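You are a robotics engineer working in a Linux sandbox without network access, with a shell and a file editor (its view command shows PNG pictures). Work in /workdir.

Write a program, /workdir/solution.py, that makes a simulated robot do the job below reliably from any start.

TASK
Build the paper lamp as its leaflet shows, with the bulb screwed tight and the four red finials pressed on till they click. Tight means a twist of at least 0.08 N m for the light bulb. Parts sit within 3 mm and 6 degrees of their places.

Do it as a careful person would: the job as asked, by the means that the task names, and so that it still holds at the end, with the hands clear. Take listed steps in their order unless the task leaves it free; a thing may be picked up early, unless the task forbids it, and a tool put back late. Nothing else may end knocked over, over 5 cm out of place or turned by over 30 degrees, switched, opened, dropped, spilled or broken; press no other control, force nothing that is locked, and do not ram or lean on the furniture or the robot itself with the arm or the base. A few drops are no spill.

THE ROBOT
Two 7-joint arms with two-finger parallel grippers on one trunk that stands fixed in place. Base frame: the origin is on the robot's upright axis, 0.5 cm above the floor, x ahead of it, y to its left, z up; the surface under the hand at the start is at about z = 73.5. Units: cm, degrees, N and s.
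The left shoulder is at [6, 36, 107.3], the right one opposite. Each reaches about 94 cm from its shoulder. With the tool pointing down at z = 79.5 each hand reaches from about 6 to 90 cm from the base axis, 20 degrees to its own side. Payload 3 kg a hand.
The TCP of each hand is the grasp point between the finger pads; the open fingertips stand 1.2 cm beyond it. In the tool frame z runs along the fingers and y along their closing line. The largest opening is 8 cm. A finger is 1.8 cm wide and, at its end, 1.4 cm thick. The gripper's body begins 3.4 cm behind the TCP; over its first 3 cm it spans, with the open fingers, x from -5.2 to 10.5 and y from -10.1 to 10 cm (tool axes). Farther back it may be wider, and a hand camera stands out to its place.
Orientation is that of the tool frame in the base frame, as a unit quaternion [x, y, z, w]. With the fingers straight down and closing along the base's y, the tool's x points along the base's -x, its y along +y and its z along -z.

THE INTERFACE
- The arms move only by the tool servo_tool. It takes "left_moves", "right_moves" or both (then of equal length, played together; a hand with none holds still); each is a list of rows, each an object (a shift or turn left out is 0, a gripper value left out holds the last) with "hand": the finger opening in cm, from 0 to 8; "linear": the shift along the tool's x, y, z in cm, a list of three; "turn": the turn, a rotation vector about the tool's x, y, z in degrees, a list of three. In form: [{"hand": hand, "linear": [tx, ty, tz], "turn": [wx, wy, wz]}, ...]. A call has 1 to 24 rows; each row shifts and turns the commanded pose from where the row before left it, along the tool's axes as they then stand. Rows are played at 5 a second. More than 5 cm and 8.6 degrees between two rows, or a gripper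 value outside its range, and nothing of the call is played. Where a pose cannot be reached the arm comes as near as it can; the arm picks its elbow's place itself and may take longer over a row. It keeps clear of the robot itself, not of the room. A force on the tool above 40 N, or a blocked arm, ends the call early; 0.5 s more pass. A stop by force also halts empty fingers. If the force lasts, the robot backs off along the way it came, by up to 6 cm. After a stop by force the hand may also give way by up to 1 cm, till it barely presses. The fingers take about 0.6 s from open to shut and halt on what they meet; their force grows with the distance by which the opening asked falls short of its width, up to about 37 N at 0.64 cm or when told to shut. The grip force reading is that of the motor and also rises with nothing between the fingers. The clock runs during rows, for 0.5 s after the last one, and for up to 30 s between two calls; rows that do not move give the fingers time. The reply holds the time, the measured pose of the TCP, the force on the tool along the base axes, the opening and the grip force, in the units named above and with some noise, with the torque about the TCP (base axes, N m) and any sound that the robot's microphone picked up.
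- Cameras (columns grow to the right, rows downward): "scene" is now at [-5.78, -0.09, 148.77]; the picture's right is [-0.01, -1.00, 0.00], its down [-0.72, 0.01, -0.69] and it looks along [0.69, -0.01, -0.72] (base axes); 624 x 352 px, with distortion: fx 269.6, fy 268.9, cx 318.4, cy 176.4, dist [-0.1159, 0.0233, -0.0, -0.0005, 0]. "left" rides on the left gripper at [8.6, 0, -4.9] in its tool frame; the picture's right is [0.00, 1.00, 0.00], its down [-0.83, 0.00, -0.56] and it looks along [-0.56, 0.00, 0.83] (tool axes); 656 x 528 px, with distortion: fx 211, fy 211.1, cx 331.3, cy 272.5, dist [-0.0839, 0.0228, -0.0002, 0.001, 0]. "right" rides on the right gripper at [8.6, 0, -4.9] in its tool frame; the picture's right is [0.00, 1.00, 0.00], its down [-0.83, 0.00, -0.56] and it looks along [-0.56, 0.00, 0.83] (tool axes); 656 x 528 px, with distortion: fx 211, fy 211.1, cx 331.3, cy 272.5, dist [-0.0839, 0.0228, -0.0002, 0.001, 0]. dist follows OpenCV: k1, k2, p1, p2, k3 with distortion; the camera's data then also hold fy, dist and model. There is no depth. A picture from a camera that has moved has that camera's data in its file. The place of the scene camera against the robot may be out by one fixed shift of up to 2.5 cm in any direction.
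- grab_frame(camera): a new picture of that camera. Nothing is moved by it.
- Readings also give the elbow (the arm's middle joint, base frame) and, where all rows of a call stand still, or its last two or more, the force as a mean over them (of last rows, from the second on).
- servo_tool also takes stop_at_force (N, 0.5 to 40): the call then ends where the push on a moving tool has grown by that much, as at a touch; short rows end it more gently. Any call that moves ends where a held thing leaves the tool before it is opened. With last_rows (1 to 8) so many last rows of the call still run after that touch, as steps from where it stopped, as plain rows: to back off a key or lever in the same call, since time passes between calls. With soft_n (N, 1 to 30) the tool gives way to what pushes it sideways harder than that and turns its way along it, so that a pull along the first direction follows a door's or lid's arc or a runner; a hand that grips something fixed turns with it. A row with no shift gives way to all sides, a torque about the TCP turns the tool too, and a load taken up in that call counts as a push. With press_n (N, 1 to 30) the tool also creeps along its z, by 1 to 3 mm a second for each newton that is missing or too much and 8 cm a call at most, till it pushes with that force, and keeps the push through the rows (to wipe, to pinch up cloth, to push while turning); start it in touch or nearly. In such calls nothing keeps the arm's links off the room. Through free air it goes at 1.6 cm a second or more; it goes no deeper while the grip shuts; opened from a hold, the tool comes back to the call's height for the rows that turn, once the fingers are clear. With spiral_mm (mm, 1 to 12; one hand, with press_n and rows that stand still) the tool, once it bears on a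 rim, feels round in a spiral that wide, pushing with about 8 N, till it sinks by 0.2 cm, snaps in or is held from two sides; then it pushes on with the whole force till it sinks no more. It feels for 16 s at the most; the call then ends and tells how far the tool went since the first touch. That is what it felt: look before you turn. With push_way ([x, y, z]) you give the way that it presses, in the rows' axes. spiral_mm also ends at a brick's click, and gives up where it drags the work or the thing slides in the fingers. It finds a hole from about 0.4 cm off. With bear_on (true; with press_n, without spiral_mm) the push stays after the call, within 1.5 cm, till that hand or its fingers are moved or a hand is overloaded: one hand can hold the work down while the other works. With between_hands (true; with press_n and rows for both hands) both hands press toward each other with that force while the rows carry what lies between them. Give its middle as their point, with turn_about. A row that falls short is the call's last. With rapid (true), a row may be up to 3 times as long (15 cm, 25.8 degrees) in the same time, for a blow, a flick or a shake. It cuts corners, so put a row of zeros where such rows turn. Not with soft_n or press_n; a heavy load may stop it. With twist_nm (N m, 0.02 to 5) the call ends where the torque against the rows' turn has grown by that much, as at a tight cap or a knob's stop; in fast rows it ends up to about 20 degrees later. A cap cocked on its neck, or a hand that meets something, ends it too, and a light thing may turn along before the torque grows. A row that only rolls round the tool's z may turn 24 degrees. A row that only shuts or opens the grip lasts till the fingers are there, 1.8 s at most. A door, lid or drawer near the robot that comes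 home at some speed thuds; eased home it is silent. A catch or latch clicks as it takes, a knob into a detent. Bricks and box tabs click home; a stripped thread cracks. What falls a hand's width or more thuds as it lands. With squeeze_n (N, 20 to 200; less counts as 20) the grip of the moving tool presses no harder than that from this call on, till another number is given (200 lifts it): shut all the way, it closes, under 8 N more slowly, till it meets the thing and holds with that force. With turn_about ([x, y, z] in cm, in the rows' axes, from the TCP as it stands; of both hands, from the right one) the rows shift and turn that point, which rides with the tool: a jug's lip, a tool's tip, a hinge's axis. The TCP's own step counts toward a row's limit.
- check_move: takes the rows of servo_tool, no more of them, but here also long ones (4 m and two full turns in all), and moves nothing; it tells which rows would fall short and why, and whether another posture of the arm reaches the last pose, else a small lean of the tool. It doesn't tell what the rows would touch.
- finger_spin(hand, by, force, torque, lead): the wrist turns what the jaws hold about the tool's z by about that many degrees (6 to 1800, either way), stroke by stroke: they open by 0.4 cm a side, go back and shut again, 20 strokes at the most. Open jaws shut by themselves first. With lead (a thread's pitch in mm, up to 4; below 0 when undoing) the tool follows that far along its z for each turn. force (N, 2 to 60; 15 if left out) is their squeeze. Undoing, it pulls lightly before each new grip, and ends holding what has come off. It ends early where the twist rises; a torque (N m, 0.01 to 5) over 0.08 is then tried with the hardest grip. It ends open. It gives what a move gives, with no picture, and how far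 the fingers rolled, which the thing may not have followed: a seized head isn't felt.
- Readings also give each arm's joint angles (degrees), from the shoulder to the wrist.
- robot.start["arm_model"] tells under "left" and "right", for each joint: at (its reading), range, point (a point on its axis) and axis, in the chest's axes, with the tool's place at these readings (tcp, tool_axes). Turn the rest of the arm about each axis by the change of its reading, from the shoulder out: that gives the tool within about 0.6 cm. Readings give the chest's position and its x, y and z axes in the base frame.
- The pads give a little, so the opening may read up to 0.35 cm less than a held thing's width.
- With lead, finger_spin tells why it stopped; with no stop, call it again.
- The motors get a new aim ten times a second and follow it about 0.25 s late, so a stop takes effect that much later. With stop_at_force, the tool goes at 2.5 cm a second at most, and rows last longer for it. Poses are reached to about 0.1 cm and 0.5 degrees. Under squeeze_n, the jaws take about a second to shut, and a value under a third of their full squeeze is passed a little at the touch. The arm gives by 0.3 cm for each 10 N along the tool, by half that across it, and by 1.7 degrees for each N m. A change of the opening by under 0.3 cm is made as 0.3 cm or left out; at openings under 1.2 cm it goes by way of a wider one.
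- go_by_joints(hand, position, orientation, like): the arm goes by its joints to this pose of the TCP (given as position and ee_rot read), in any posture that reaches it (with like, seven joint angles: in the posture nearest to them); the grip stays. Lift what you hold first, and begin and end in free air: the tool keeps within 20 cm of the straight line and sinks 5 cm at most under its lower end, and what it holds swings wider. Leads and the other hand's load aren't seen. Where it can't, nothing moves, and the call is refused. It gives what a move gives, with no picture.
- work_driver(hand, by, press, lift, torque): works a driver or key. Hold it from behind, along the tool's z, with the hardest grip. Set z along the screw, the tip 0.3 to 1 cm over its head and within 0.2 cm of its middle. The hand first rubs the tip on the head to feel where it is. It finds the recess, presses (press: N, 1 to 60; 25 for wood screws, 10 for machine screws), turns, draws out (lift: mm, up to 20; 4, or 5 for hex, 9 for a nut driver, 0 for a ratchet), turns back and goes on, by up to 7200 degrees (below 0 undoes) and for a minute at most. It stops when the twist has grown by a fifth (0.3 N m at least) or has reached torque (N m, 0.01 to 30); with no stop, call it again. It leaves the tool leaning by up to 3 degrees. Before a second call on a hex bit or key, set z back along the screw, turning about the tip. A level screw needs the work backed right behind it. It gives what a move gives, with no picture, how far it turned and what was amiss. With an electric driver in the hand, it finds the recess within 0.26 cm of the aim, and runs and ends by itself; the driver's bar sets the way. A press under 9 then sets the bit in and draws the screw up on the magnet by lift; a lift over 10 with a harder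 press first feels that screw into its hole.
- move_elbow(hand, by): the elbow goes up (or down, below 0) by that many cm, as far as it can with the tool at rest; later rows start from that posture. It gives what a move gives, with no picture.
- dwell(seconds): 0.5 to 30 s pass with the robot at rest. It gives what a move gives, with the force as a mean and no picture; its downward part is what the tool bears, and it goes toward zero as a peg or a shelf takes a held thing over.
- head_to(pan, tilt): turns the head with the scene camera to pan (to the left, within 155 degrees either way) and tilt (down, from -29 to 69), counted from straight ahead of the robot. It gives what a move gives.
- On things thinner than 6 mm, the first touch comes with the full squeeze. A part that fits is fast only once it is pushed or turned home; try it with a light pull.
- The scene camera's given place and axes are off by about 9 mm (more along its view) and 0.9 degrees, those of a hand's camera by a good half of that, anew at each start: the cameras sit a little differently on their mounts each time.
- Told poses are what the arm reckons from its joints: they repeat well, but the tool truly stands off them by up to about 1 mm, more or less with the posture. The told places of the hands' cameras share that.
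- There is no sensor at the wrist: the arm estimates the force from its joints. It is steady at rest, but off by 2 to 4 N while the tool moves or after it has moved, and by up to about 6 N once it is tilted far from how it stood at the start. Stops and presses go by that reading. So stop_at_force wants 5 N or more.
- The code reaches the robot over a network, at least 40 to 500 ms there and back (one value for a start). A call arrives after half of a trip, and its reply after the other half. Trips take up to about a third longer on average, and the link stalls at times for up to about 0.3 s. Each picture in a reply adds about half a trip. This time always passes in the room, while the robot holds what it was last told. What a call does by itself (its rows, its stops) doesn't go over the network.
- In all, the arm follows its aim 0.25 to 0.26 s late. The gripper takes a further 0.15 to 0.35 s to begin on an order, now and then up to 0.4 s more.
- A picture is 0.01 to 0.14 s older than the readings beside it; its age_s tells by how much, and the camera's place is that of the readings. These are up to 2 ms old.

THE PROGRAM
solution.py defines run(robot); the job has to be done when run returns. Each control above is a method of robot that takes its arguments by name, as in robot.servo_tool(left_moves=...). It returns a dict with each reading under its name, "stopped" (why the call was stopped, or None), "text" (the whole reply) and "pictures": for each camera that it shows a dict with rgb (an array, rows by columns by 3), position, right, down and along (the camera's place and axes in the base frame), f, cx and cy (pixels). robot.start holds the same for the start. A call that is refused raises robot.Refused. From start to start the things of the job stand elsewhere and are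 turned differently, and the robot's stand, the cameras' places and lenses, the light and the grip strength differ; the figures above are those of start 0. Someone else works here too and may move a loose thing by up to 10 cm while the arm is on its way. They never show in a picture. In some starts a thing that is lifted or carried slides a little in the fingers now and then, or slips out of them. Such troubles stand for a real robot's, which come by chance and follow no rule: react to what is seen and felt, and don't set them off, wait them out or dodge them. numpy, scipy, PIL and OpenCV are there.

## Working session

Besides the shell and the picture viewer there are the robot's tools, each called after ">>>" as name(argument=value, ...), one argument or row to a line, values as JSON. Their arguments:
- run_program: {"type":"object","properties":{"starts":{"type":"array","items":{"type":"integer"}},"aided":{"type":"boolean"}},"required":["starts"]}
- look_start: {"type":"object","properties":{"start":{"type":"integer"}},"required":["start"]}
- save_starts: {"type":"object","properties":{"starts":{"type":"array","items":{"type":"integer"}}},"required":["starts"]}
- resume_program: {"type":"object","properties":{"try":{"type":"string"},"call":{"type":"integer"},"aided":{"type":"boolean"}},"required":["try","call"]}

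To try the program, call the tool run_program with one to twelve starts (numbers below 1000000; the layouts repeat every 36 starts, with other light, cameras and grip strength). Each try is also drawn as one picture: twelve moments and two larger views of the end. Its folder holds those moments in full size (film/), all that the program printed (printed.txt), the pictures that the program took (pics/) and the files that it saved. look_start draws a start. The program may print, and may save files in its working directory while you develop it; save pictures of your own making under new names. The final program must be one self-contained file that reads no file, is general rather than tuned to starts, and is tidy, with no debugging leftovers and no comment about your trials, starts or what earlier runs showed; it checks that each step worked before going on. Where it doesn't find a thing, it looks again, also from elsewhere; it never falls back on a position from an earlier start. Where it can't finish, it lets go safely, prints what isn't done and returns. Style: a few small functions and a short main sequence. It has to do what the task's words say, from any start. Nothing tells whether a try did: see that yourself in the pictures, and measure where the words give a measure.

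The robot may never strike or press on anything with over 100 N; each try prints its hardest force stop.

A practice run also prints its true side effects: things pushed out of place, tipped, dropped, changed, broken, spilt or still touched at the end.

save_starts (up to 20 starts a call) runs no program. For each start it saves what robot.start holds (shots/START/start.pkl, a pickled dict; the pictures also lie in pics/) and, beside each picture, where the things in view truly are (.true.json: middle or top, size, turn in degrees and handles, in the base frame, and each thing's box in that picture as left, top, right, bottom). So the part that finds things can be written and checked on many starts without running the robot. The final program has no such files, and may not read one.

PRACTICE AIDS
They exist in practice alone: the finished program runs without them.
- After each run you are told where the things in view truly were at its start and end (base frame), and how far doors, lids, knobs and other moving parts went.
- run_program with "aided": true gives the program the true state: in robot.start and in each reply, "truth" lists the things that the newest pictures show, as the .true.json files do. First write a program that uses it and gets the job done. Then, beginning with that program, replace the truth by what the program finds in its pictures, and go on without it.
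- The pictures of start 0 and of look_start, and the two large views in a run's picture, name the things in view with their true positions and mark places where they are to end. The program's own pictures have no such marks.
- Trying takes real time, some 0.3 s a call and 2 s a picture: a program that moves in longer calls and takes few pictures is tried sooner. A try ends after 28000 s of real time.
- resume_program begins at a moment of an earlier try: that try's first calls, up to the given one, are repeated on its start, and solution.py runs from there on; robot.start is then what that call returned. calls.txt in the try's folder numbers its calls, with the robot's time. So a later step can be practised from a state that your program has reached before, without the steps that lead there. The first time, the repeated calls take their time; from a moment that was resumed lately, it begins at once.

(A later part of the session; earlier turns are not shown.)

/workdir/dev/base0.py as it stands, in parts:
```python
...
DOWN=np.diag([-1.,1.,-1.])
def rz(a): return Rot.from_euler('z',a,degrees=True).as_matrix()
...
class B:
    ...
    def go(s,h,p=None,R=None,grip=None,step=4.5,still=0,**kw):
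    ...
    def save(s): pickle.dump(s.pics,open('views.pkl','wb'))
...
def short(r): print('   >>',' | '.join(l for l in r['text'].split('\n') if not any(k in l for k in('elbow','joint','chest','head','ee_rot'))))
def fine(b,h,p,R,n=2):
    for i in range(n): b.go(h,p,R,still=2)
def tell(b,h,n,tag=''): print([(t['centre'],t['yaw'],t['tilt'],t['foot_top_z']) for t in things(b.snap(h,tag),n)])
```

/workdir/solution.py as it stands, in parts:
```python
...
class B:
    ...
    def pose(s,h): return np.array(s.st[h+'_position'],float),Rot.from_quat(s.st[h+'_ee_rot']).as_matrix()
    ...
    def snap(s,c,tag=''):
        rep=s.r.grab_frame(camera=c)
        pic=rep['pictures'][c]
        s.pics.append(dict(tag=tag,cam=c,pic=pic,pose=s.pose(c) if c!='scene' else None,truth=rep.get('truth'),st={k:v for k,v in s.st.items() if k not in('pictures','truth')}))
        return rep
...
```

```bash
cd /workdir && sed -e 's/| right_[a-z_ ]*: [^|]*//g; s/the force on the tool changed.*got//' runs/008_start1/printed.txt | cut -c1-330
```

```text
go left [ 70.    3.6 103. ] err [-0.01 -0.04 -0.04] [0.23 0.11 0.34] F [0.6, -1.8, 0.2] w 5.98 None t 57.8 []
go left [77.5  36.53 98.7 ] err [ 0.    0.07 -0.11] [-0.34  0.12  0.34] F [-1.4, 0.1, -0.6] w 4.18 None t 60.3 []
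go left [77.5  36.53 91.3 ] err [ 0.01 -0.02  0.  ] [ 0.    0.23 -0.24] F [1.3, -0.2, 0.0] w 4.18 None t 62.0 []
go left [77.5  36.53 91.3 ] err [ 0.02  0.01 -0.01] [ 0.23 -0.34 -0.24] F [1.0, 0.0, -0.7] w 4.18 None t 63.0 []
go left [77.52 36.54 91.29] err [ 0.   -0.02 -0.02] [-0.11  0.   -0.  ] F [1.0, 0.1, -0.7] w 2.39 None t 64.3 []
go left [ 77.5   36.53 114.7 ] err [-0.01  0.06 -0.08] [-0.11  0.34  0.22] F [0.2, -0.5, -0.2] w 2.39 None t 66.3 []
go left [ 73.09   9.74 114.7 ] err [0.01 0.02 0.02] [ 0.08 -0.41  0.13] F [0.7, -0.5, -1.0] w 2.39 None t 69.5 []
go left [ 76.09   9.74 105.7 ] err [-0.08 -0.04  0.02] [-0.   -0.16 -0.36] F [-0.1, -1.0, -1.4] w 2.39 None t 71.0 []
go left [76.09  9.74 94.9 ] err [-0.08 -0.01 -0.04] [0.24 0.08 0.13] F [-0.7, -0.4, -1.1] w 2.39 None t 72.7 []
go left [76.09  9.74 94.9 ] err [0.01 0.02 0.03] [-0.24  0.08  0.13] F [-0.1, -0.2, -0.9] w 2.39 None t 74.0 []
go left [76.09  9.74 92.5 ] err [ 0.01 -0.04  0.46] [-0.32  0.33 -0.36] F [1.4, -1.2, 0.6] w 2.39 stopped in row 17 (left hand):  t 78.1 []
   >> clock: 78.1 | left_position: [76.1, 9.7, 92.96] | left_contact_force: [1.4, -1.2, 0.6] | left_wrist_torque: [0.05, 0.15, 0.12] | left_grip_width: 2.39 | left_grip_force: 29.8 | stopped in row 17 (left hand): 
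[([76.1, 9.8, 87.0], 179.0, 0, [77.5, 96.4]), ([77.4, 30.3, 85.2], 0.0, 0, [75.8, 94.7]), ([77.4, 24.1, 85.2], 0.0, 0, [75.8, 94.7]), ([77.3, 17.9, 85.2], -90.0, 0, [75.8, 94.7])]
go left [76.1   9.7  92.96] err [ 0.   -0.01  0.  ] [0. 0. 0.] F [1.6, -0.9, 0.4] w 4.5 None t 79.8 []
go left [ 76.09   9.74 100.7 ] err [-0.02 -0.05 -0.05] [ 0.16 -0.16  0.05] F [1.5, 0.5, -0.7] w 4.5 None t 80.9 []
[([76.0, 9.8, 86.9], 179.0, 0, [77.5, 96.4]), ([77.4, 30.3, 85.2], 0.0, 0, [75.8, 94.7]), ([77.4, 24.1, 85.2], 0.0, 0, [75.8, 94.7]), ([77.3, 17.9, 85.2], -90.0, 0, [75.8, 94.7])]
[([69.8, 3.6, 78.3], -90.0, 0, [75.7, 81.0])]
go left [77.45 30.33 98.7 ] err [-0.05  0.06  0.08] [0.12 0.11 0.22] F [0.1, -0.5, -0.4] w 4.19 None t 84.7 []
go left [77.45 30.33 91.3 ] err [ 0.02 -0.04 -0.08] [ 0.12  0.11 -0.01] F [1.2, -0.7, -0.8] w 4.19 None t 86.4 []
go left [77.45 30.33 91.3 ] err [-0.    0.01  0.01] [-0.12 -0.34 -0.12] F [1.6, -1.0, 0.8] w 4.19 None t 87.3 []
go left [77.45 30.34 91.31] err [-0.01  0.01  0.  ] [0.   0.11 0.11] F [0.9, -0.6, 1.2] w 2.39 None t 89.2 []
go left [ 77.45  30.33 114.7 ] err [-0.03  0.05  0.04] [-0.12 -0.11  0.11] F [0.2, -0.2, 0.2] w 2.39 None t 91.2 []
go left [ 72.89  -2.51 114.7 ] err [ 0.73  5.97 -0.05] [ -0.08   0.08 -16.54] F [1.3, 0.3, -1.1] w 2.39 None t 94.0 []
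go left [ 75.89  -2.51 105.7 ] err [-1.97  4.69  6.85] [  0.16  -0.16 -12.87] F [1.6, -0.5, -1.6] w 2.39 None t 95.1 []
go left [75.89 -2.51 94.9 ] err [0.04 0.01 0.04] [-0.24  0.08  0.29] F [0.1, 0.2, -0.5] w 2.39 None t 97.3 []
go left [75.89 -2.51 94.9 ] err [-0.07  0.02  0.  ] [ 0.24  0.08 -0.36] F [0.5, -0.7, -0.9] w 2.39 None t 98.7 []
go left [75.89 -2.51 92.5 ] err [-0.   -0.02  0.51] [0.24 0.08 0.13] F [1.9, -1.0, -0.4] w 2.39 stopped in row 17 (left hand):  t 102.9 []
   >> clock: 102.9 | left_position: [75.89, -2.53, 93.01] | left_contact_force: [1.9, -1.0, -0.4] | left_wrist_torque: [0.15, 0.11, 0.22] | left_grip_width: 2.39 | left_grip_force: 29.6 | stopped in row 17 (left hand): 
[([76.0, 9.8, 86.9], 179.0, 0, [77.5, 96.4]), ([75.9, -2.7, 87.0], 90.0, 0, [77.5, 96.4]), ([77.4, 24.1, 85.2], 0.0, 0, [75.8, 94.7]), ([77.3, 17.9, 85.2], -90.0, 0, [75.8, 94.7])]
go left [75.89 -2.53 93.01] err [0. 0. 0.] [0. 0. 0.] F [1.8, -1.0, -0.5] w 4.5 None t 104.6 []
go left [ 75.89  -2.51 100.7 ] err [-0.24  0.16 -0.03] [-0.24 -0.4   0.13] F [1.7, -0.5, -0.7] w 4.5 None t 107.2 []
[([76.0, 9.8, 86.9], 179.0, 0, [77.5, 96.4]), ([75.9, -2.7, 87.0], 90.0, 0, [77.5, 96.4]), ([77.4, 24.1, 85.2], 0.0, 0, [75.8, 94.7]), ([77.3, 17.9, 85.2], -90.0, 0, [75.8, 94.7])]
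[([69.8, 3.6, 78.3], -90.0, 0, [75.7, 81.0])]
go left [77.4  24.13 98.7 ] err [ 0.19 -0.16 -0.05] [-0.46  0.35 -0.35] F [0.4, -0.5, 0.2] w 4.19 None t 111.0 []
go left [77.4  24.13 91.3 ] err [0.09 0.14 0.03] [0.23 0.11 0.45] F [-0.2, 0.8, 0.2] w 4.19 None t 112.7 []
go left [77.4  24.13 91.3 ] err [-0.03 -0.   -0.05] [ 0.34  0.11 -0.01] F [0.6, 0.6, -0.1] w 4.19 None t 113.6 []
go left [77.37 24.13 91.25] err [-0.01 -0.01 -0.01] [-0.   -0.46 -0.  ] F [0.6, 0.2, -0.2] w 2.39 None t 115.5 []
go left [ 77.4   24.13 114.7 ] err [ 0.1   0.11 -0.04] [-0.23  0.23 -0.01] F [1.4, -0.4, -1.2] w 2.39 None t 117.4 []
go left [ 60.69  -2.56 114.7 ] err [-0.07 -0.04  0.04] [-0.11  0.   -0.47] F [1.3, -0.2, -0.4] w 2.39 None t 119.7 []
go left [ 63.69  -2.56 105.7 ] err [0.04 0.09 0.1 ] [-0.   -0.23 -0.01] F [1.5, -0.2, 0.2] w 2.39 None t 121.2 []
go left [63.69 -2.56 94.9 ] err [-0.03  0.05 -0.1 ] [ 0.23 -0.    0.11] F [0.5, 0.1, -0.6] w 2.39 None t 122.9 []
go left [63.69 -2.56 94.9 ] err [-0.04 -0.03 -0.03] [ 0.23 -0.    0.11] F [0.4, 0.0, -0.2] w 2.39 None t 124.3 []
go left [63.69 -2.56 92.5 ] err [-0.05 -0.02  0.46] [-0.11  0.    0.11] F [0.8, -0.5, 0.0] w 2.39 stopped in row 16 (left hand):  t 128.3 []
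   >> clock: 128.3 | left_position: [63.64, -2.58, 92.96] | left_contact_force: [0.8, -0.5, 0.0] | left_wrist_torque: [0.31, 0.11, 0.22] | left_grip_width: 2.39 | left_grip_force: 29.8 | stopped in row 16 (left hand): 
[([76.0, 9.8, 86.9], 179.0, 0, [77.5, 96.4]), ([75.9, -2.7, 86.9], 90.0, 0, [77.5, 96.4]), ([63.6, -2.6, 87.0], 0.0, 0, [77.5, 96.4]), ([77.3, 17.9, 85.2], -90.0, 0, [75.8, 94.7])]
go left [63.64 -2.58 92.96] err [ 0.    0.   -0.01] [0. 0. 0.] F [0.9, -1.0, -0.1] w 4.5 None t 129.9 []
go left [ 63.69  -2.56 100.7 ] err [ 0.04 -0.01  0.01] [-0.11  0.    0.11] F [2.0, -1.4, -0.9] w 4.5 None t 131.1 []
[([76.0, 9.8, 86.9], 179.0, 0, [77.5, 96.4]), ([75.9, -2.7, 86.9], 90.0, 0, [77.5, 96.4]), ([63.6, -2.6, 86.9], 0.0, 0, [77.5, 96.4]), ([77.3, 17.9, 85.2], -90.0, 0, [75.8, 94.7])]
[([69.8, 3.6, 78.3], -90.0, 0, [75.7, 81.0])]
go left [77.35 17.93 98.7 ] err [ 0.05 -0.1  -0.01] [-0.34  0.23 -0.12] F [0.8, -1.3, 0.4] w 4.19 None t 133.7 []
go left [77.35 17.93 91.3 ] err [0.07 0.09 1.58] [ 0.12  0.23 -0.01] F [0.6, -1.0, 1.5] w 4.19 stopped in row 5 (left hand): the force on the tool passed its limit at 40 N (the readings are from after the stop); the commanded pose is now the measured one t 135.5 []
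go left [77.35 17.93 91.3 ] err [ 0.17 -0.19  1.25] [-2.06 -0.22 -0.01] F [0.2, 1.0, 18.1] w 4.19 None t 136.5 []
go left [77.52 17.74 92.55] err [ 0.02  0.04 -0.03] [-0.46 -0.23 -0.23] F [0.2, 1.5, 17.6] w 2.38 None t 138.3 []
go left [ 77.35  17.93 114.7 ] err [-0.12 -0.95 -1.2 ] [ 2.75  0.56 -0.01] F [0.6, -1.0, -2.7] w 2.36 None t 140.0 []
go left [ 60.79  10.04 114.7 ] err [ 0.23 -0.12 -0.07] [ 0.23 -0.34  0.22] F [0.5, -1.1, 0.1] w 2.34 None t 142.3 []
go left [ 63.79  10.04 105.7 ] err [-0.19 -0.01  0.01] [-0.23  0.23  0.11] F [1.5, -0.7, -0.9] w 2.34 None t 144.4 []
go left [63.79 10.04 94.9 ] err [ 0.21 -0.08  0.98] [-0.46 -0.46 -0.24] F [-0.6, -0.6, 15.9] w 2.36 None t 146.2 []
go left [63.79 10.04 94.9 ] err [ 0.1  -0.08  0.38] [ 0.23 -0.57  0.22] F [2.0, -0.5, 21.6] w 2.38 None t 147.5 []
go left [63.79 10.04 92.5 ] err [ 0.06 -0.01  2.75] [-0.12 -0.34  0.22] F [1.1, -0.3, 0.1] w 2.38 stopped in row 3 (left hand):  t 148.9 []
   >> clock: 148.9 | left_position: [63.85, 10.03, 95.25] | left_contact_force: [1.1, -0.3, 0.1] | left_wrist_torque: [-0.04, -0.14, 0.09] | left_grip_width: 2.38 | left_grip_force: 30.3 | stops so far: 1, the hardest at 40 N | stopped in row 3 (left hand): 
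   >> clock: 166.2 | left_position: [63.76, 10.09, 95.08] | left_contact_force: [1.5, 0.1, 6.7] | left_mean force: [0.43, -0.35, 7.49] | left_wrist_torque: [0.16, 0.07, 0.1] | left_grip_width: 2.38 | left_grip_force: 29.3 | the left tool went since the first touch: [0.04, 0.01, -0.17] | stops so far: 1, the hardest at 40 N
[([76.0, 9.8, 86.9], 180.0, 0, [77.5, 96.4]), ([75.9, -2.7, 86.9], 90.0, 0, [77.5, 96.4]), ([63.6, -2.6, 86.9], 0.0, 0, [77.5, 96.4]), ([63.6, 10.1, 88.4], -90.0, 1, [79.0, 97.9])]
go left [63.76 10.09 95.08] err [0.01 0.02 0.  ] [0. 0. 0.] F [1.3, -0.1, 0.0] w 4.46 None t 168.3 []
go left [ 63.79  10.04 100.7 ] err [-0.08 -0.06 -0.47] [ 0.11 -0.    0.11] F [1.6, -0.5, 0.4] w 4.46 None t 169.5 []
[([76.0, 9.8, 86.9], 180.0, 0, [77.5, 96.4]), ([75.9, -2.7, 86.9], 90.0, 0, [77.5, 96.4]), ([63.5, -3.1, 87.0], 0.0, 3, [77.5, 96.5]), ([63.6, 4.0, 85.9], -87.0, 41, [77.9, 93.8])]
[([69.8, 3.6, 78.3], -90.0, 0, [75.7, 81.0])]
go left [ 55.  35. 105.] err [ 0.14 -0.05 -0.13] [ 0.11  0.11 -0.34] F [-0.4, -0.3, 0.5] w 4.46 None t 172.8 []
```

```bash
cd /workdir && cat dev/base0.py > solution.py; cat >> solution.py <<'E'
def run(robot):
    b=B(robot)
    P=np.array([69.74,3.59,75.7]); Y=rz(-.45)
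    h='left'
    b.go(h,[70,3.6,103],DOWN)
    for k,(y,hole,y0,y1,off) in enumerate([(24.1,(1,-1),0,90,(0,0)),(17.9,(1,1),0,-90,(0,0)),(30.3,(-1,-1),0,0,(0,0)),(36.5,(-1,1),0,0,(0,0))]):
        S=P+Y@[7.5,y-3.5,0]
        R=Y@rz(y0)@DOWN
        b.go(h,S+[0,0,23],R,grip=4.2)
        b.go(h,S+[0,0,15.8],R,step=1.5)
        b.go(h,grip=0,squeeze_n=200)
        b.go(h,S+[0,0,20],R)
        b.go(h,S+[-7,0,30],R)
        R=Y@rz(y1)@DOWN
        H=P+Y@[6.2*hole[0]+off[0],6.2*hole[1]+off[1],0]
        b.go(h,H+[-3,0,30],R)
        fine(b,h,H+[0,0,19.4],R)
        short(b.go(h,H+[0,0,16.8],R,step=.15,stop_at_force=5))
        b.go(h,grip=4.5)
        b.go(h,H+[0,0,24],R)
    tell(b,h,'post','posts')
    b.go(h,[55,35,108],rz(-70)@DOWN)
    h='right';Y=rz(-.7);P=np.array([69.76,3.575,75.7])
    for k,(y,side,y1,off) in enumerate([(-13.2,(0,1),0,(0,0)),(-18.8,(-1,0),90,(.1,0)),(-24.4,(0,-1),0,(.15,0)),(-30,(1,0),90,(0,0))]):
        S=np.array([71.67,y,75.7])
        R=Y@DOWN
        b.go(h,S+[0,0,24],R,grip=3)
        b.go(h,S+[0,0,17.5],R);tell(b,h,'panel','panel')
        b.go(h,S+[0,0,14.7],R,step=.5,stop_at_force=8)
        short(b.go(h,grip=0,squeeze_n=200));tell(b,h,'panel','heldpanel')
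        break
    b.save()
E
```

```text
(no output)
```

```bash
cd /workdir && python3 - <<'E'
s=open('solution.py').read()
s=s.replace("S=np.array([71.67,y,75.7])","S=np.array([71.73-.06*k,y+.2,75.7])").replace("        break\n    b.save()","""        b.go(h,S+[0,0,20],R,step=2);tell(b,h,'panel','heldpanel')
        b.go(h,S+[-5,0,36],R)
        R=Y@rz(y1)@DOWN
        H=P+Y@[6.2*side[0]+off[0],6.2*side[1]+off[1],0]
        if k==3: R=Y@rz(-90)@DOWN
        b.go(h,S+[-5,0,36],R)
        b.go(h,H+[0,0,36],R)
        fine(b,h,H+[0,0,33.4],R);tell(b,h,'panel','heldpanel');b.snap('left','side')
        short(b.go(h,H+[0,0,31.4],R,step=.15,stop_at_force=5))
        if b.pose(h)[0][2]>P[2]+32: break
        short(b.go(h,H+[0,0,17],R,step=.7,stop_at_force=6));tell(b,h,'panel','heldpanel')
        b.go(h,grip=3)
        b.go(h,H+[0,0,24],R);tell(b,h,'p','after')
    b.save()""")
open('solution.py','w').write(s)
E
cat > dev/show.sh <<'E'
sed -e 's/the force on the tool changed.*got//; s/ | [a-z]*_wrist_torque: [^|]*//g' /workdir/runs/$1*/printed.txt | cut -c1-${2:-330}
E
```

```text
(no output)
```

>>> resume_program(
  try="006_start1",
  call=38,
  aided=true,
)

```text
start 1: the program ran to its end; ended at 204 s after 85 calls; force stops 0; side effects: an panel is still touched; picture: runs/009_start1/film.png
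truly, at the start (base frame, cm): lamp plinth middle [69.8, 3.6, 78.3], turned -90.0 degrees; grooved post middle [77.4, 36.5, 85.2], turned -90.0 degrees; grooved post middle [77.4, 30.3, 85.2], turned 0.0 degrees; grooved post middle [77.4, 24.1, 85.2], turned 0.0 degrees; grooved post middle [77.3, 17.9, 85.2], turned -90.0 degrees; paper panel middle [71.7, -13.2, 83.2], turned 180.0 degrees; paper panel middle [71.7, -18.8, 83.2], turned 180.0 degrees; paper panel middle [71.6, -24.4, 83.2], turned 180.0 degrees; paper panel middle [71.6, -30.0, 83.2], turned 180.0 degrees; top frame middle [56.4, 38.4, 76.4], turned -104.0 degrees; light bulb middle [54.4, 4.8, 77.2], turned -100.0 degrees; red finial middle [65.4, -33.1, 76.9], turned -62.0 degrees; red finial middle [52.3, -1.1, 76.9], turned -148.0 degrees; red finial middle [58.5, -17.1, 76.9], turned -54.0 degrees; red finial middle [80.2, -26.4, 76.9], turned 44.0 degrees; blue work board middle [65.8, 3.6, 76.0], turned -90.0 degrees
truly, at the end (base frame, cm): lamp plinth middle [69.8, 3.6, 78.3], turned -90.0 degrees; grooved post middle [63.3, 10.5, 87.1], turned -90.0 degrees; grooved post middle [69.3, -2.6, 85.9], turned 0.0 degrees; grooved post middle [76.4, -2.7, 87.0], turned 90.0 degrees; grooved post middle [76.0, 9.7, 86.9], turned 180.0 degrees; paper panel middle [68.0, 9.4, 86.3], turned -159.0 degrees; paper panel middle [63.4, 4.3, 100.7], turned -91.0 degrees; paper panel middle [71.6, -24.4, 83.2], turned 180.0 degrees; paper panel middle [71.6, -30.0, 83.2], turned 180.0 degrees; top frame middle [56.4, 38.4, 76.4], turned -104.0 degrees; light bulb middle [69.8, 3.6, 83.5], turned 162.0 degrees; red finial middle [65.4, -33.1, 76.9], turned -62.0 degrees; red finial middle [52.3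, -1.1, 76.9], turned -148.0 degrees; red finial middle [58.5, -17.1, 76.9], turned -54.0 degrees; blue work board middle [65.8, 3.6, 76.0], turned -90.0 degrees; paper lamp leaflet middle [97.8, -0.2, 88.1], turned -95.0 degrees
189.6 | left_position: [54.99, 34.88, 108.1] | left_contact_force: [0.8, -0.6, -0.2] | left_mean force: [0.7, -0.52, -0.26] | left_wrist_torque: [0.17, 0.09, 0.03] | left_grip_width: 4.5 | left_grip_force: 0.0 | right_position: [71.64, -18.65, 90.36] | right_contact_force: [-0.5, 1.0, -0.7] | right_mean force: [-0.5, 0.96, -0.76] | right_wrist_torque: [-0.03, -0.29, 0.13] | right_grip_width: 0.54 | right_grip_force: 29.8
[([68.1, 9.0, 86.4], -156.0, 5, [79.0, 93.9]), ([71.7, -18.6, 83.2], 180.0, 0, [75.7, 90.6]), ([71.6, -24.4, 83.2], 180.0, 2, [75.7, 90.6]), ([71.6, -30.0, 83.2], 180.0, 2, [75.7, 90.6])]
go right [ 71.67 -18.6   95.7 ] err [0.02 0.   0.05] [-0.34  0.46  0.01] F [0.0, -0.2, -1.8] w 0.49 None t 191.2 []
[([68.1, 9.0, 86.4], -156.0, 5, [79.0, 93.9]), ([71.7, -18.6, 87.6], 179.0, 0, [80.1, 95.1]), ([71.6, -24.4, 83.2], 180.0, 2, [75.7, 90.6]), ([71.6, -30.0, 83.2], 180.0, 2, [75.7, 90.6])]
go right [ 66.67 -18.6  111.7 ] err [-0.07 -0.05 -0.16] [ 0.23 -0.23  0.01] F [-0.6, 0.0, -2.0] w 0.49 None t 193.1 []
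go right [ 66.67 -18.6  111.7 ] err [-0.03  0.05  0.04] [-0.08 -0.08  0.05] F [-1.1, 0.2, -0.1] w 0.49 None t 196.2 []
go right [ 63.66   3.65 111.7 ] err [-0.   -0.04  0.07] [-0.08 -0.08 -0.19] F [-0.8, 0.8, -1.0] w 0.49 None t 198.0 []
go right [ 63.66   3.65 109.1 ] err [ 0.04 -0.01  0.02] [ 0.16 -0.    0.38] F [-0.6, -0.8, -0.1] w 0.49 None t 199.3 []
go right [ 63.66   3.65 109.1 ] err [ 0.03 -0.02  0.  ] [ 0.24  0.08 -0.11] F [-1.9, -1.2, 3.1] w 0.49 None t 200.6 []
[([67.9, 9.4, 86.4], -156.0, 9, [79.0, 93.8]), ([63.5, 4.1, 101.0], -91.0, 4, [93.2, 108.7]), ([71.6, -24.4, 83.2], 180.0, 2, [75.7, 90.6]), ([71.6, -30.0, 83.2], 180.0, 2, [75.7, 90.6])]
go right [ 63.66   3.65 107.1 ] err [ 0.03 -0.08  1.64] [-0.16  0.   -0.11] F [-1.9, -1.5, -0.2] w 0.5 stopped in row 8 (right hand): the force on the tool changed by as much as was asked; the commanded pose now lies on the row's line, as far along as the tool got t 203.7 []
   >> clock: 203.7 | left_position: [54.98, 34.86, 108.11] | left_contact_force: [-0.1, -1.1, -0.9] | left_wrist_torque: [0.09, -0.06, 0.0] | left_grip_width: 4.5 | left_grip_force: 0.0 | right_position: [63.69, 3.57, 108.74] | right_contact_force: [-1.9, -1.5, -0.2] | right_wrist_torque: [0.33, -0.06, 0.15] | right_grip_width: 0.5 | right_grip_force: 30.0 | stopped in row 8 (right hand): the force on the tool changed by as much as was asked; the commanded pose now lies on the row's line, as far along as the tool got
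```

```bash
cd /workdir && sh dev/show.sh 009 600 | sed -n '/go right/,$p' | sed 's/| left_[a-z_ ]*: [^|]*//g'
```

```text
go right [ 71.73 -13.    99.7 ] err [-0.06  0.    0.03] [-0.   -0.11  0.24] F [-2.1, -1.4, -1.0] w 2.95 None t 150.9 []
go right [ 71.73 -13.    93.2 ] err [ 0.02 -0.03  0.  ] [ 0.    0.23 -0.33] F [-1.3, 0.1, -0.7] w 2.95 None t 152.1 []
[([71.7, -13.2, 83.2], 180.0, 2, [75.7, 90.6]), ([71.7, -18.8, 83.2], 180.0, 2, [75.7, 90.6]), ([71.6, -24.4, 83.2], 180.0, 2, [75.7, 90.6]), ([71.6, -30.0, 83.2], 180.0, 2, [75.7, 90.6])]
go right [ 71.73 -13.    90.4 ] err [ 0.04 -0.04 -0.04] [-0.   -0.23  0.24] F [-0.6, 1.3, -0.6] w 2.95 None t 154.3 []
go right [ 71.77 -13.04  90.36] err [-0.01  0.   -0.02] [0. 0. 0.] F [-0.6, 1.4, -0.6] w 0.54 None t 155.7 []
   >> clock: 155.7 | right_position: [71.76, -13.04, 90.34] | right_contact_force: [-0.6, 1.4, -0.6] | right_mean force: [-0.65, 1.3, -0.61]| right_grip_width: 0.54 | right_grip_force: 29.9
[([71.7, -13.0, 83.2], 180.0, 0, [75.7, 90.6]), ([71.7, -18.8, 83.2], 180.0, 2, [75.7, 90.6]), ([71.6, -24.4, 83.2], 180.0, 2, [75.7, 90.6]), ([71.6, -30.0, 83.2], 180.0, 2, [75.7, 90.6])]
go right [ 71.73 -13.    95.7 ] err [ 0.01 -0.02  0.01] [ 0.    0.23 -0.33] F [-0.6, 2.1, -0.9] w 0.54 None t 157.3 []
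[([71.6, -13.0, 88.5], 179.0, 1, [81.0, 96.0]), ([71.7, -18.8, 83.2], 180.0, 2, [75.7, 90.6]), ([71.6, -24.4, 83.2], 180.0, 2, [75.7, 90.6]), ([71.6, -30.0, 83.2], 180.0, 2, [75.7, 90.6])]
go right [ 66.73 -13.   111.7 ] err [-0.08  0.01 -0.15] [0.   0.11 0.24] F [0.3, 0.7, -2.2] w 0.54 None t 159.2 []
go right [ 66.73 -13.   111.7 ] err [0.01 0.05 0.07] [0.   0.   0.24] F [-1.8, 0.0, -1.7] w 0.54 None t 160.1 []
go right [ 69.84   9.77 111.7 ] err [-0.45 -3.28 -0.01] [ 0.11 -0.23 -0.45] F [-0.4, 0.7, -0.9] w 0.54 None t 162.4 []
go right [ 69.84   9.77 109.1 ] err [-0.52 -3.02  2.37] [ 0.23 -0.23 -0.45] F [-0.1, 0.3, 1.2] w 0.54 None t 163.3 []
go right [ 69.84   9.77 109.1 ] err [-0.5  -2.82  2.06] [ 0.23 -0.35 -0.45] F [-1.4, 0.0, 0.6] w 0.54 None t 164.2 []
[([69.3, 7.0, 104.0], 179.0, 0, [96.5, 111.4]), ([71.7, -18.8, 83.2], 180.0, 2, [75.7, 90.6]), ([71.6, -24.4, 83.2], 180.0, 2, [75.7, 90.6]), ([71.6, -30.0, 83.2], 180.0, 2, [75.7, 90.6])]
go right [ 69.84   9.77 107.1 ] err [-0.6  -0.63  0.08] [-0.23 -0.34  0.13] F [0.3, 0.9, -0.9] w 0.54 None t 173.5 []
   >> clock: 173.5 | right_position: [69.24, 9.14, 107.18] | right_contact_force: [0.3, 0.9, -0.9]| right_grip_width: 0.54 | right_grip_force: 29.9
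go right [69.84  9.77 92.7 ] err [-0.05 -0.2   2.35] [-0.57  0.    0.36] F [-1.0, -1.2, -2.4] w 0.58 stopped in row 19 (right hand):  t 179.6 []
   >> clock: 179.6 | right_position: [69.79, 9.57, 95.05] | right_contact_force: [-1.0, -1.2, -2.4]| right_grip_width: 0.58 | right_grip_force: 30.0 | stopped in row 19 (right hand): 
[([69.5, 9.0, 87.8], 180.0, 5, [80.2, 95.4]), ([71.7, -18.8, 83.2], 180.0, 2, [75.7, 90.6]), ([71.6, -24.4, 83.2], 180.0, 2, [75.7, 90.6]), ([71.6, -30.0, 83.2], 180.0, 2, [75.7, 90.6])]
go right [69.79  9.57 95.05] err [0.09 0.19 0.02] [ 0.46  0.11 -0.46] F [-0.8, 0.7, -1.9] w 2.97 None t 181.2 []
go right [69.84  9.77 99.7 ] err [-0.05 -0.03  0.04] [-0.11  0.12 -0.1 ] F [1.1, -0.8, -0.3] w 2.97 None t 182.3 []
[([69.8, 3.6, 78.3], -90.0, 0, [75.7, 81.0]), ([63.6, 9.8, 86.9], -90.0, 0, [77.5, 96.4]), ([69.3, -2.6, 85.9], 0.0, 41, [78.0, 93.8]), ([76.4, -2.7, 87.0], 90.0, 3, [77.5, 96.5]), ([76.0, 9.7, 86.9], 180.0, 0, [77.5, 96.4]), ([68.1, 9.0, 86.4], -156.0, 5, [79.0, 93.9]), ([71.7, -18.8, 83.2], 180.0, 2, [75.7, 90.6]), ([71.6, -24.4, 83.2], 180.0, 2, [75.7, 90.6]), ([71.6, -30.0, 83.2], 180.0, 2, [75.7, 90.6]), ([56.4, 38.4, 76.4], -104.0, 0, [75.7, 77.1]), ([97.8, -0.2, 88.1], -95.0, 0, [74.8, 101.3])]
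go right [ 71.67 -18.6   99.7 ] err [ 0.03  0.01 -0.22] [0.46 0.11 0.13] F [-0.3, 1.0, -0.6] w 2.97 None t 184.8 []
go right [ 71.67 -18.6   93.2 ] err [0.1  0.06 0.1 ] [-0.23 -0.46  0.01] F [0.1, 1.0, -0.6] w 2.97 None t 186.0 []
[([68.1, 9.0, 86.4], -156.0, 5, [79.0, 93.9]), ([71.7, -18.8, 83.2], 180.0, 2, [75.7, 90.6]), ([71.6, -24.4, 83.2], 180.0, 2, [75.7, 90.6]), ([71.6, -30.0, 83.2], 180.0, 2, [75.7, 90.6])]
go right [ 71.67 -18.6   90.4 ] err [-0.04 -0.02 -0.03] [ 0.23 -0.    0.01] F [-0.2, 0.7, -0.3] w 2.97 None t 188.2 []
go right [ 71.63 -18.62  90.37] err [ 0.01 -0.03 -0.01] [0. 0. 0.] F [-0.5, 1.0, -0.7] w 0.54 None t 189.6 []
   >> clock: 189.6 | right_position: [71.64, -18.65, 90.36] | right_contact_force: [-0.5, 1.0, -0.7] | right_mean force: [-0.5, 0.96, -0.76]| right_grip_width: 0.54 | right_grip_force: 29.8
[([68.1, 9.0, 86.4], -156.0, 5, [79.0, 93.9]), ([71.7, -18.6, 83.2], 180.0, 0, [75.7, 90.6]), ([71.6, -24.4, 83.2], 180.0, 2, [75.7, 90.6]), ([71.6, -30.0, 83.2], 180.0, 2, [75.7, 90.6])]
go right [ 71.67 -18.6   95.7 ] err [0.02 0.   0.05] [-0.34  0.46  0.01] F [0.0, -0.2, -1.8] w 0.49 None t 191.2 []
[([68.1, 9.0, 86.4], -156.0, 5, [79.0, 93.9]), ([71.7, -18.6, 87.6], 179.0, 0, [80.1, 95.1]), ([71.6, -24.4, 83.2], 180.0, 2, [75.7, 90.6]), ([71.6, -30.0, 83.2], 180.0, 2, [75.7, 90.6])]
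go right [ 66.67 -18.6  111.7 ] err [-0.07 -0.05 -0.16] [ 0.23 -0.23  0.01] F [-0.6, 0.0, -2.0] w 0.49 None t 193.1 []
go right [ 66.67 -18.6  111.7 ] err [-0.03  0.05  0.04] [-0.08 -0.08  0.05] F [-1.1, 0.2, -0.1] w 0.49 None t 196.2 []
go right [ 63.66   3.65 111.7 ] err [-0.   -0.04  0.07] [-0.08 -0.08 -0.19] F [-0.8, 0.8, -1.0] w 0.49 None t 198.0 []
go right [ 63.66   3.65 109.1 ] err [ 0.04 -0.01  0.02] [ 0.16 -0.    0.38] F [-0.6, -0.8, -0.1] w 0.49 None t 199.3 []
go right [ 63.66   3.65 109.1 ] err [ 0.03 -0.02  0.  ] [ 0.24  0.08 -0.11] F [-1.9, -1.2, 3.1] w 0.49 None t 200.6 []
[([67.9, 9.4, 86.4], -156.0, 9, [79.0, 93.8]), ([63.5, 4.1, 101.0], -91.0, 4, [93.2, 108.7]), ([71.6, -24.4, 83.2], 180.0, 2, [75.7, 90.6]), ([71.6, -30.0, 83.2], 180.0, 2, [75.7, 90.6])]
go right [ 63.66   3.65 107.1 ] err [ 0.03 -0.08  1.64] [-0.16  0.   -0.11] F [-1.9, -1.5, -0.2] w 0.5 stopped in row 8 (right hand):  t 203.7 []
   >> clock: 203.7 | right_position: [63.69, 3.57, 108.74] | right_contact_force: [-1.9, -1.5, -0.2]| right_grip_width: 0.5 | right_grip_force: 30.0 | stopped in row 8 (right hand): 
```

```bash
cd /workdir && sh dev/show.sh 009 600 | sed '/go right/,$d' | sed 's/| right_[a-z_ ]*: [^|]*//g' | tail -29 | cut -c1-250
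```

```text
   >> clock: 100.3 | left_position: [75.97, 9.75, 93.17] | left_contact_force: [1.4, -0.8, 1.2]| left_grip_width: 2.39 | left_grip_force: 30.2 | stopped in row 17 (left hand): 
go left [75.97  9.75 93.17] err [0. 0. 0.] [0. 0. 0.] F [1.4, -1.0, 1.2] w 4.5 None t 101.4 []
go left [75.99  9.74 99.7 ] err [ 0.   -0.05 -0.07] [-0.24  0.08 -0.2 ] F [0.8, -0.1, -0.5] w 4.5 None t 102.5 []
go left [77.45 30.33 98.7 ] err [-0.12  0.05  0.17] [ 0.11 -0.12  0.79] F [0.6, -0.5, -0.2] w 4.19 None t 105.7 []
go left [77.45 30.33 91.5 ] err [ 0.04 -0.03  0.01] [ 0.23 -0.23 -0.58] F [-0.3, -0.3, -1.1] w 4.19 None t 107.4 []
go left [77.49 30.3  91.51] err [ 0.    0.03 -0.02] [-0.11  0.12  0.11] F [-0.3, -0.3, -1.1] w 2.41 None t 108.7 []
go left [77.45 30.33 95.7 ] err [-0.08  0.07 -0.06] [ 0.23 -0.    0.11] F [0.8, -0.2, -1.1] w 2.41 None t 109.7 []
go left [ 70.45  30.33 105.7 ] err [ 0.02 -0.02  0.  ] [-0.34  0.   -0.01] F [0.5, -0.6, -0.5] w 2.41 None t 111.8 []
go left [ 60.49  -2.56 105.7 ] err [ 0.06  0.1  -0.07] [-0.23  0.   -0.01] F [-0.3, 0.3, -1.2] w 2.41 None t 114.8 []
go left [63.49 -2.56 95.1 ] err [-0.   -0.07  0.03] [ 0.23 -0.   -0.01] F [0.9, -0.5, -0.8] w 2.39 None t 117.3 []
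go left [63.49 -2.56 95.1 ] err [-0.01  0.04  0.02] [ 0.23 -0.   -0.01] F [0.7, -0.7, -1.1] w 2.39 None t 118.7 []
go left [63.49 -2.56 92.5 ] err [0.02 0.05 2.26] [ 0.23  0.11 -0.01] F [0.7, -0.7, 0.8] w 2.41 stopped in row 4 (left hand):  t 120.2 []
   >> clock: 120.2 | left_position: [63.51, -2.51, 94.76] | left_contact_force: [0.7, -0.7, 0.8]| left_grip_width: 2.41 | left_grip_force: 30.3 | stopped in row 4 (left hand): 
go left [63.51 -2.51 94.76] err [0. 0. 0.] [-0.   -0.11 -0.  ] F [0.6, -0.7, 0.4] w 4.52 None t 121.6 []
go left [63.49 -2.56 99.7 ] err [-0.08  0.   -0.05] [-0.23  0.12 -0.01] F [1.3, 0.5, -0.8] w 4.52 None t 122.7 []
go left [77.5  36.53 98.7 ] err [ 0.06 -0.17  0.12] [ 0.23 -0.23 -0.12] F [0.8, -0.3, 0.1] w 4.21 None t 126.2 []
go left [77.5  36.53 91.5 ] err [0.02 0.09 0.02] [-0.34  0.23 -0.12] F [0.5, 0.1, 0.0] w 4.21 None t 128.7 []
go left [77.52 36.62 91.52] err [0.   0.02 0.  ] [-0.11  0.    0.  ] F [0.5, 0.0, 0.1] w 2.39 None t 130.0 []
go left [77.5  36.53 95.7 ] err [-0.11 -0.01 -0.03] [ 0.23 -0.12  0.34] F [1.9, -0.5, -1.7] w 2.39 None t 130.9 []
go left [ 70.5   36.53 105.7 ] err [ 0.08 -0.01  0.04] [ 0.23 -0.12 -0.12] F [1.4, -0.9, -1.1] w 2.39 None t 133.0 []
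go left [ 60.59   9.84 105.7 ] err [0.06 0.   0.08] [-0.23  0.23 -0.01] F [0.8, -0.8, -0.5] w 2.39 None t 135.9 []
go left [63.59  9.84 95.1 ] err [-0.05  0.09  0.01] [ 0.    0.   -0.01] F [0.7, -0.2, -0.3] w 2.39 None t 137.6 []
go left [63.59  9.84 95.1 ] err [-0.05 -0.01  0.01] [ 0.    0.   -0.01] F [0.6, -0.4, -0.8] w 2.39 None t 139.0 []
go left [63.59  9.84 92.5 ] err [ 0.06 -0.04  0.73] [ 0.    0.   -0.01] F [-0.1, -1.5, 0.4] w 2.39 stopped in row 17 (left hand):  t 143.1 []
   >> clock: 143.1 | left_position: [63.65, 9.8, 93.23] | left_contact_force: [-0.1, -1.5, 0.4]| left_grip_width: 2.39 | left_grip_force: 29.9 | stopped in row 17 (left hand): 
go left [63.65  9.8  93.23] err [ 0.    0.   -0.01] [0. 0. 0.] F [0.0, -1.6, 0.5] w 4.5 None t 144.5 []
go left [63.59  9.84 99.7 ] err [-0.03  0.07 -0.03] [ 0.    0.   -0.01] F [1.0, -0.6, -1.3] w 4.5 None t 145.6 []
[([63.6, 9.8, 86.9], -90.0, 0, [77.5, 96.4]), ([69.3, -2.6, 85.9], 0.0, 41, [78.0, 93.9]), ([76.4, -2.7, 87.0], 90.0, 3, [77.5, 96.5]), ([76.0, 9.7, 86.9], 179.0, 0, [77.5, 96.4])]
go left [ 55.  35. 108.] err [-0.02  0.    0.1 ] [ 0.09 -0.07 -0.21] F [-0.7, -1.0, -1.0] w 4.5 None t 148.8 []
```

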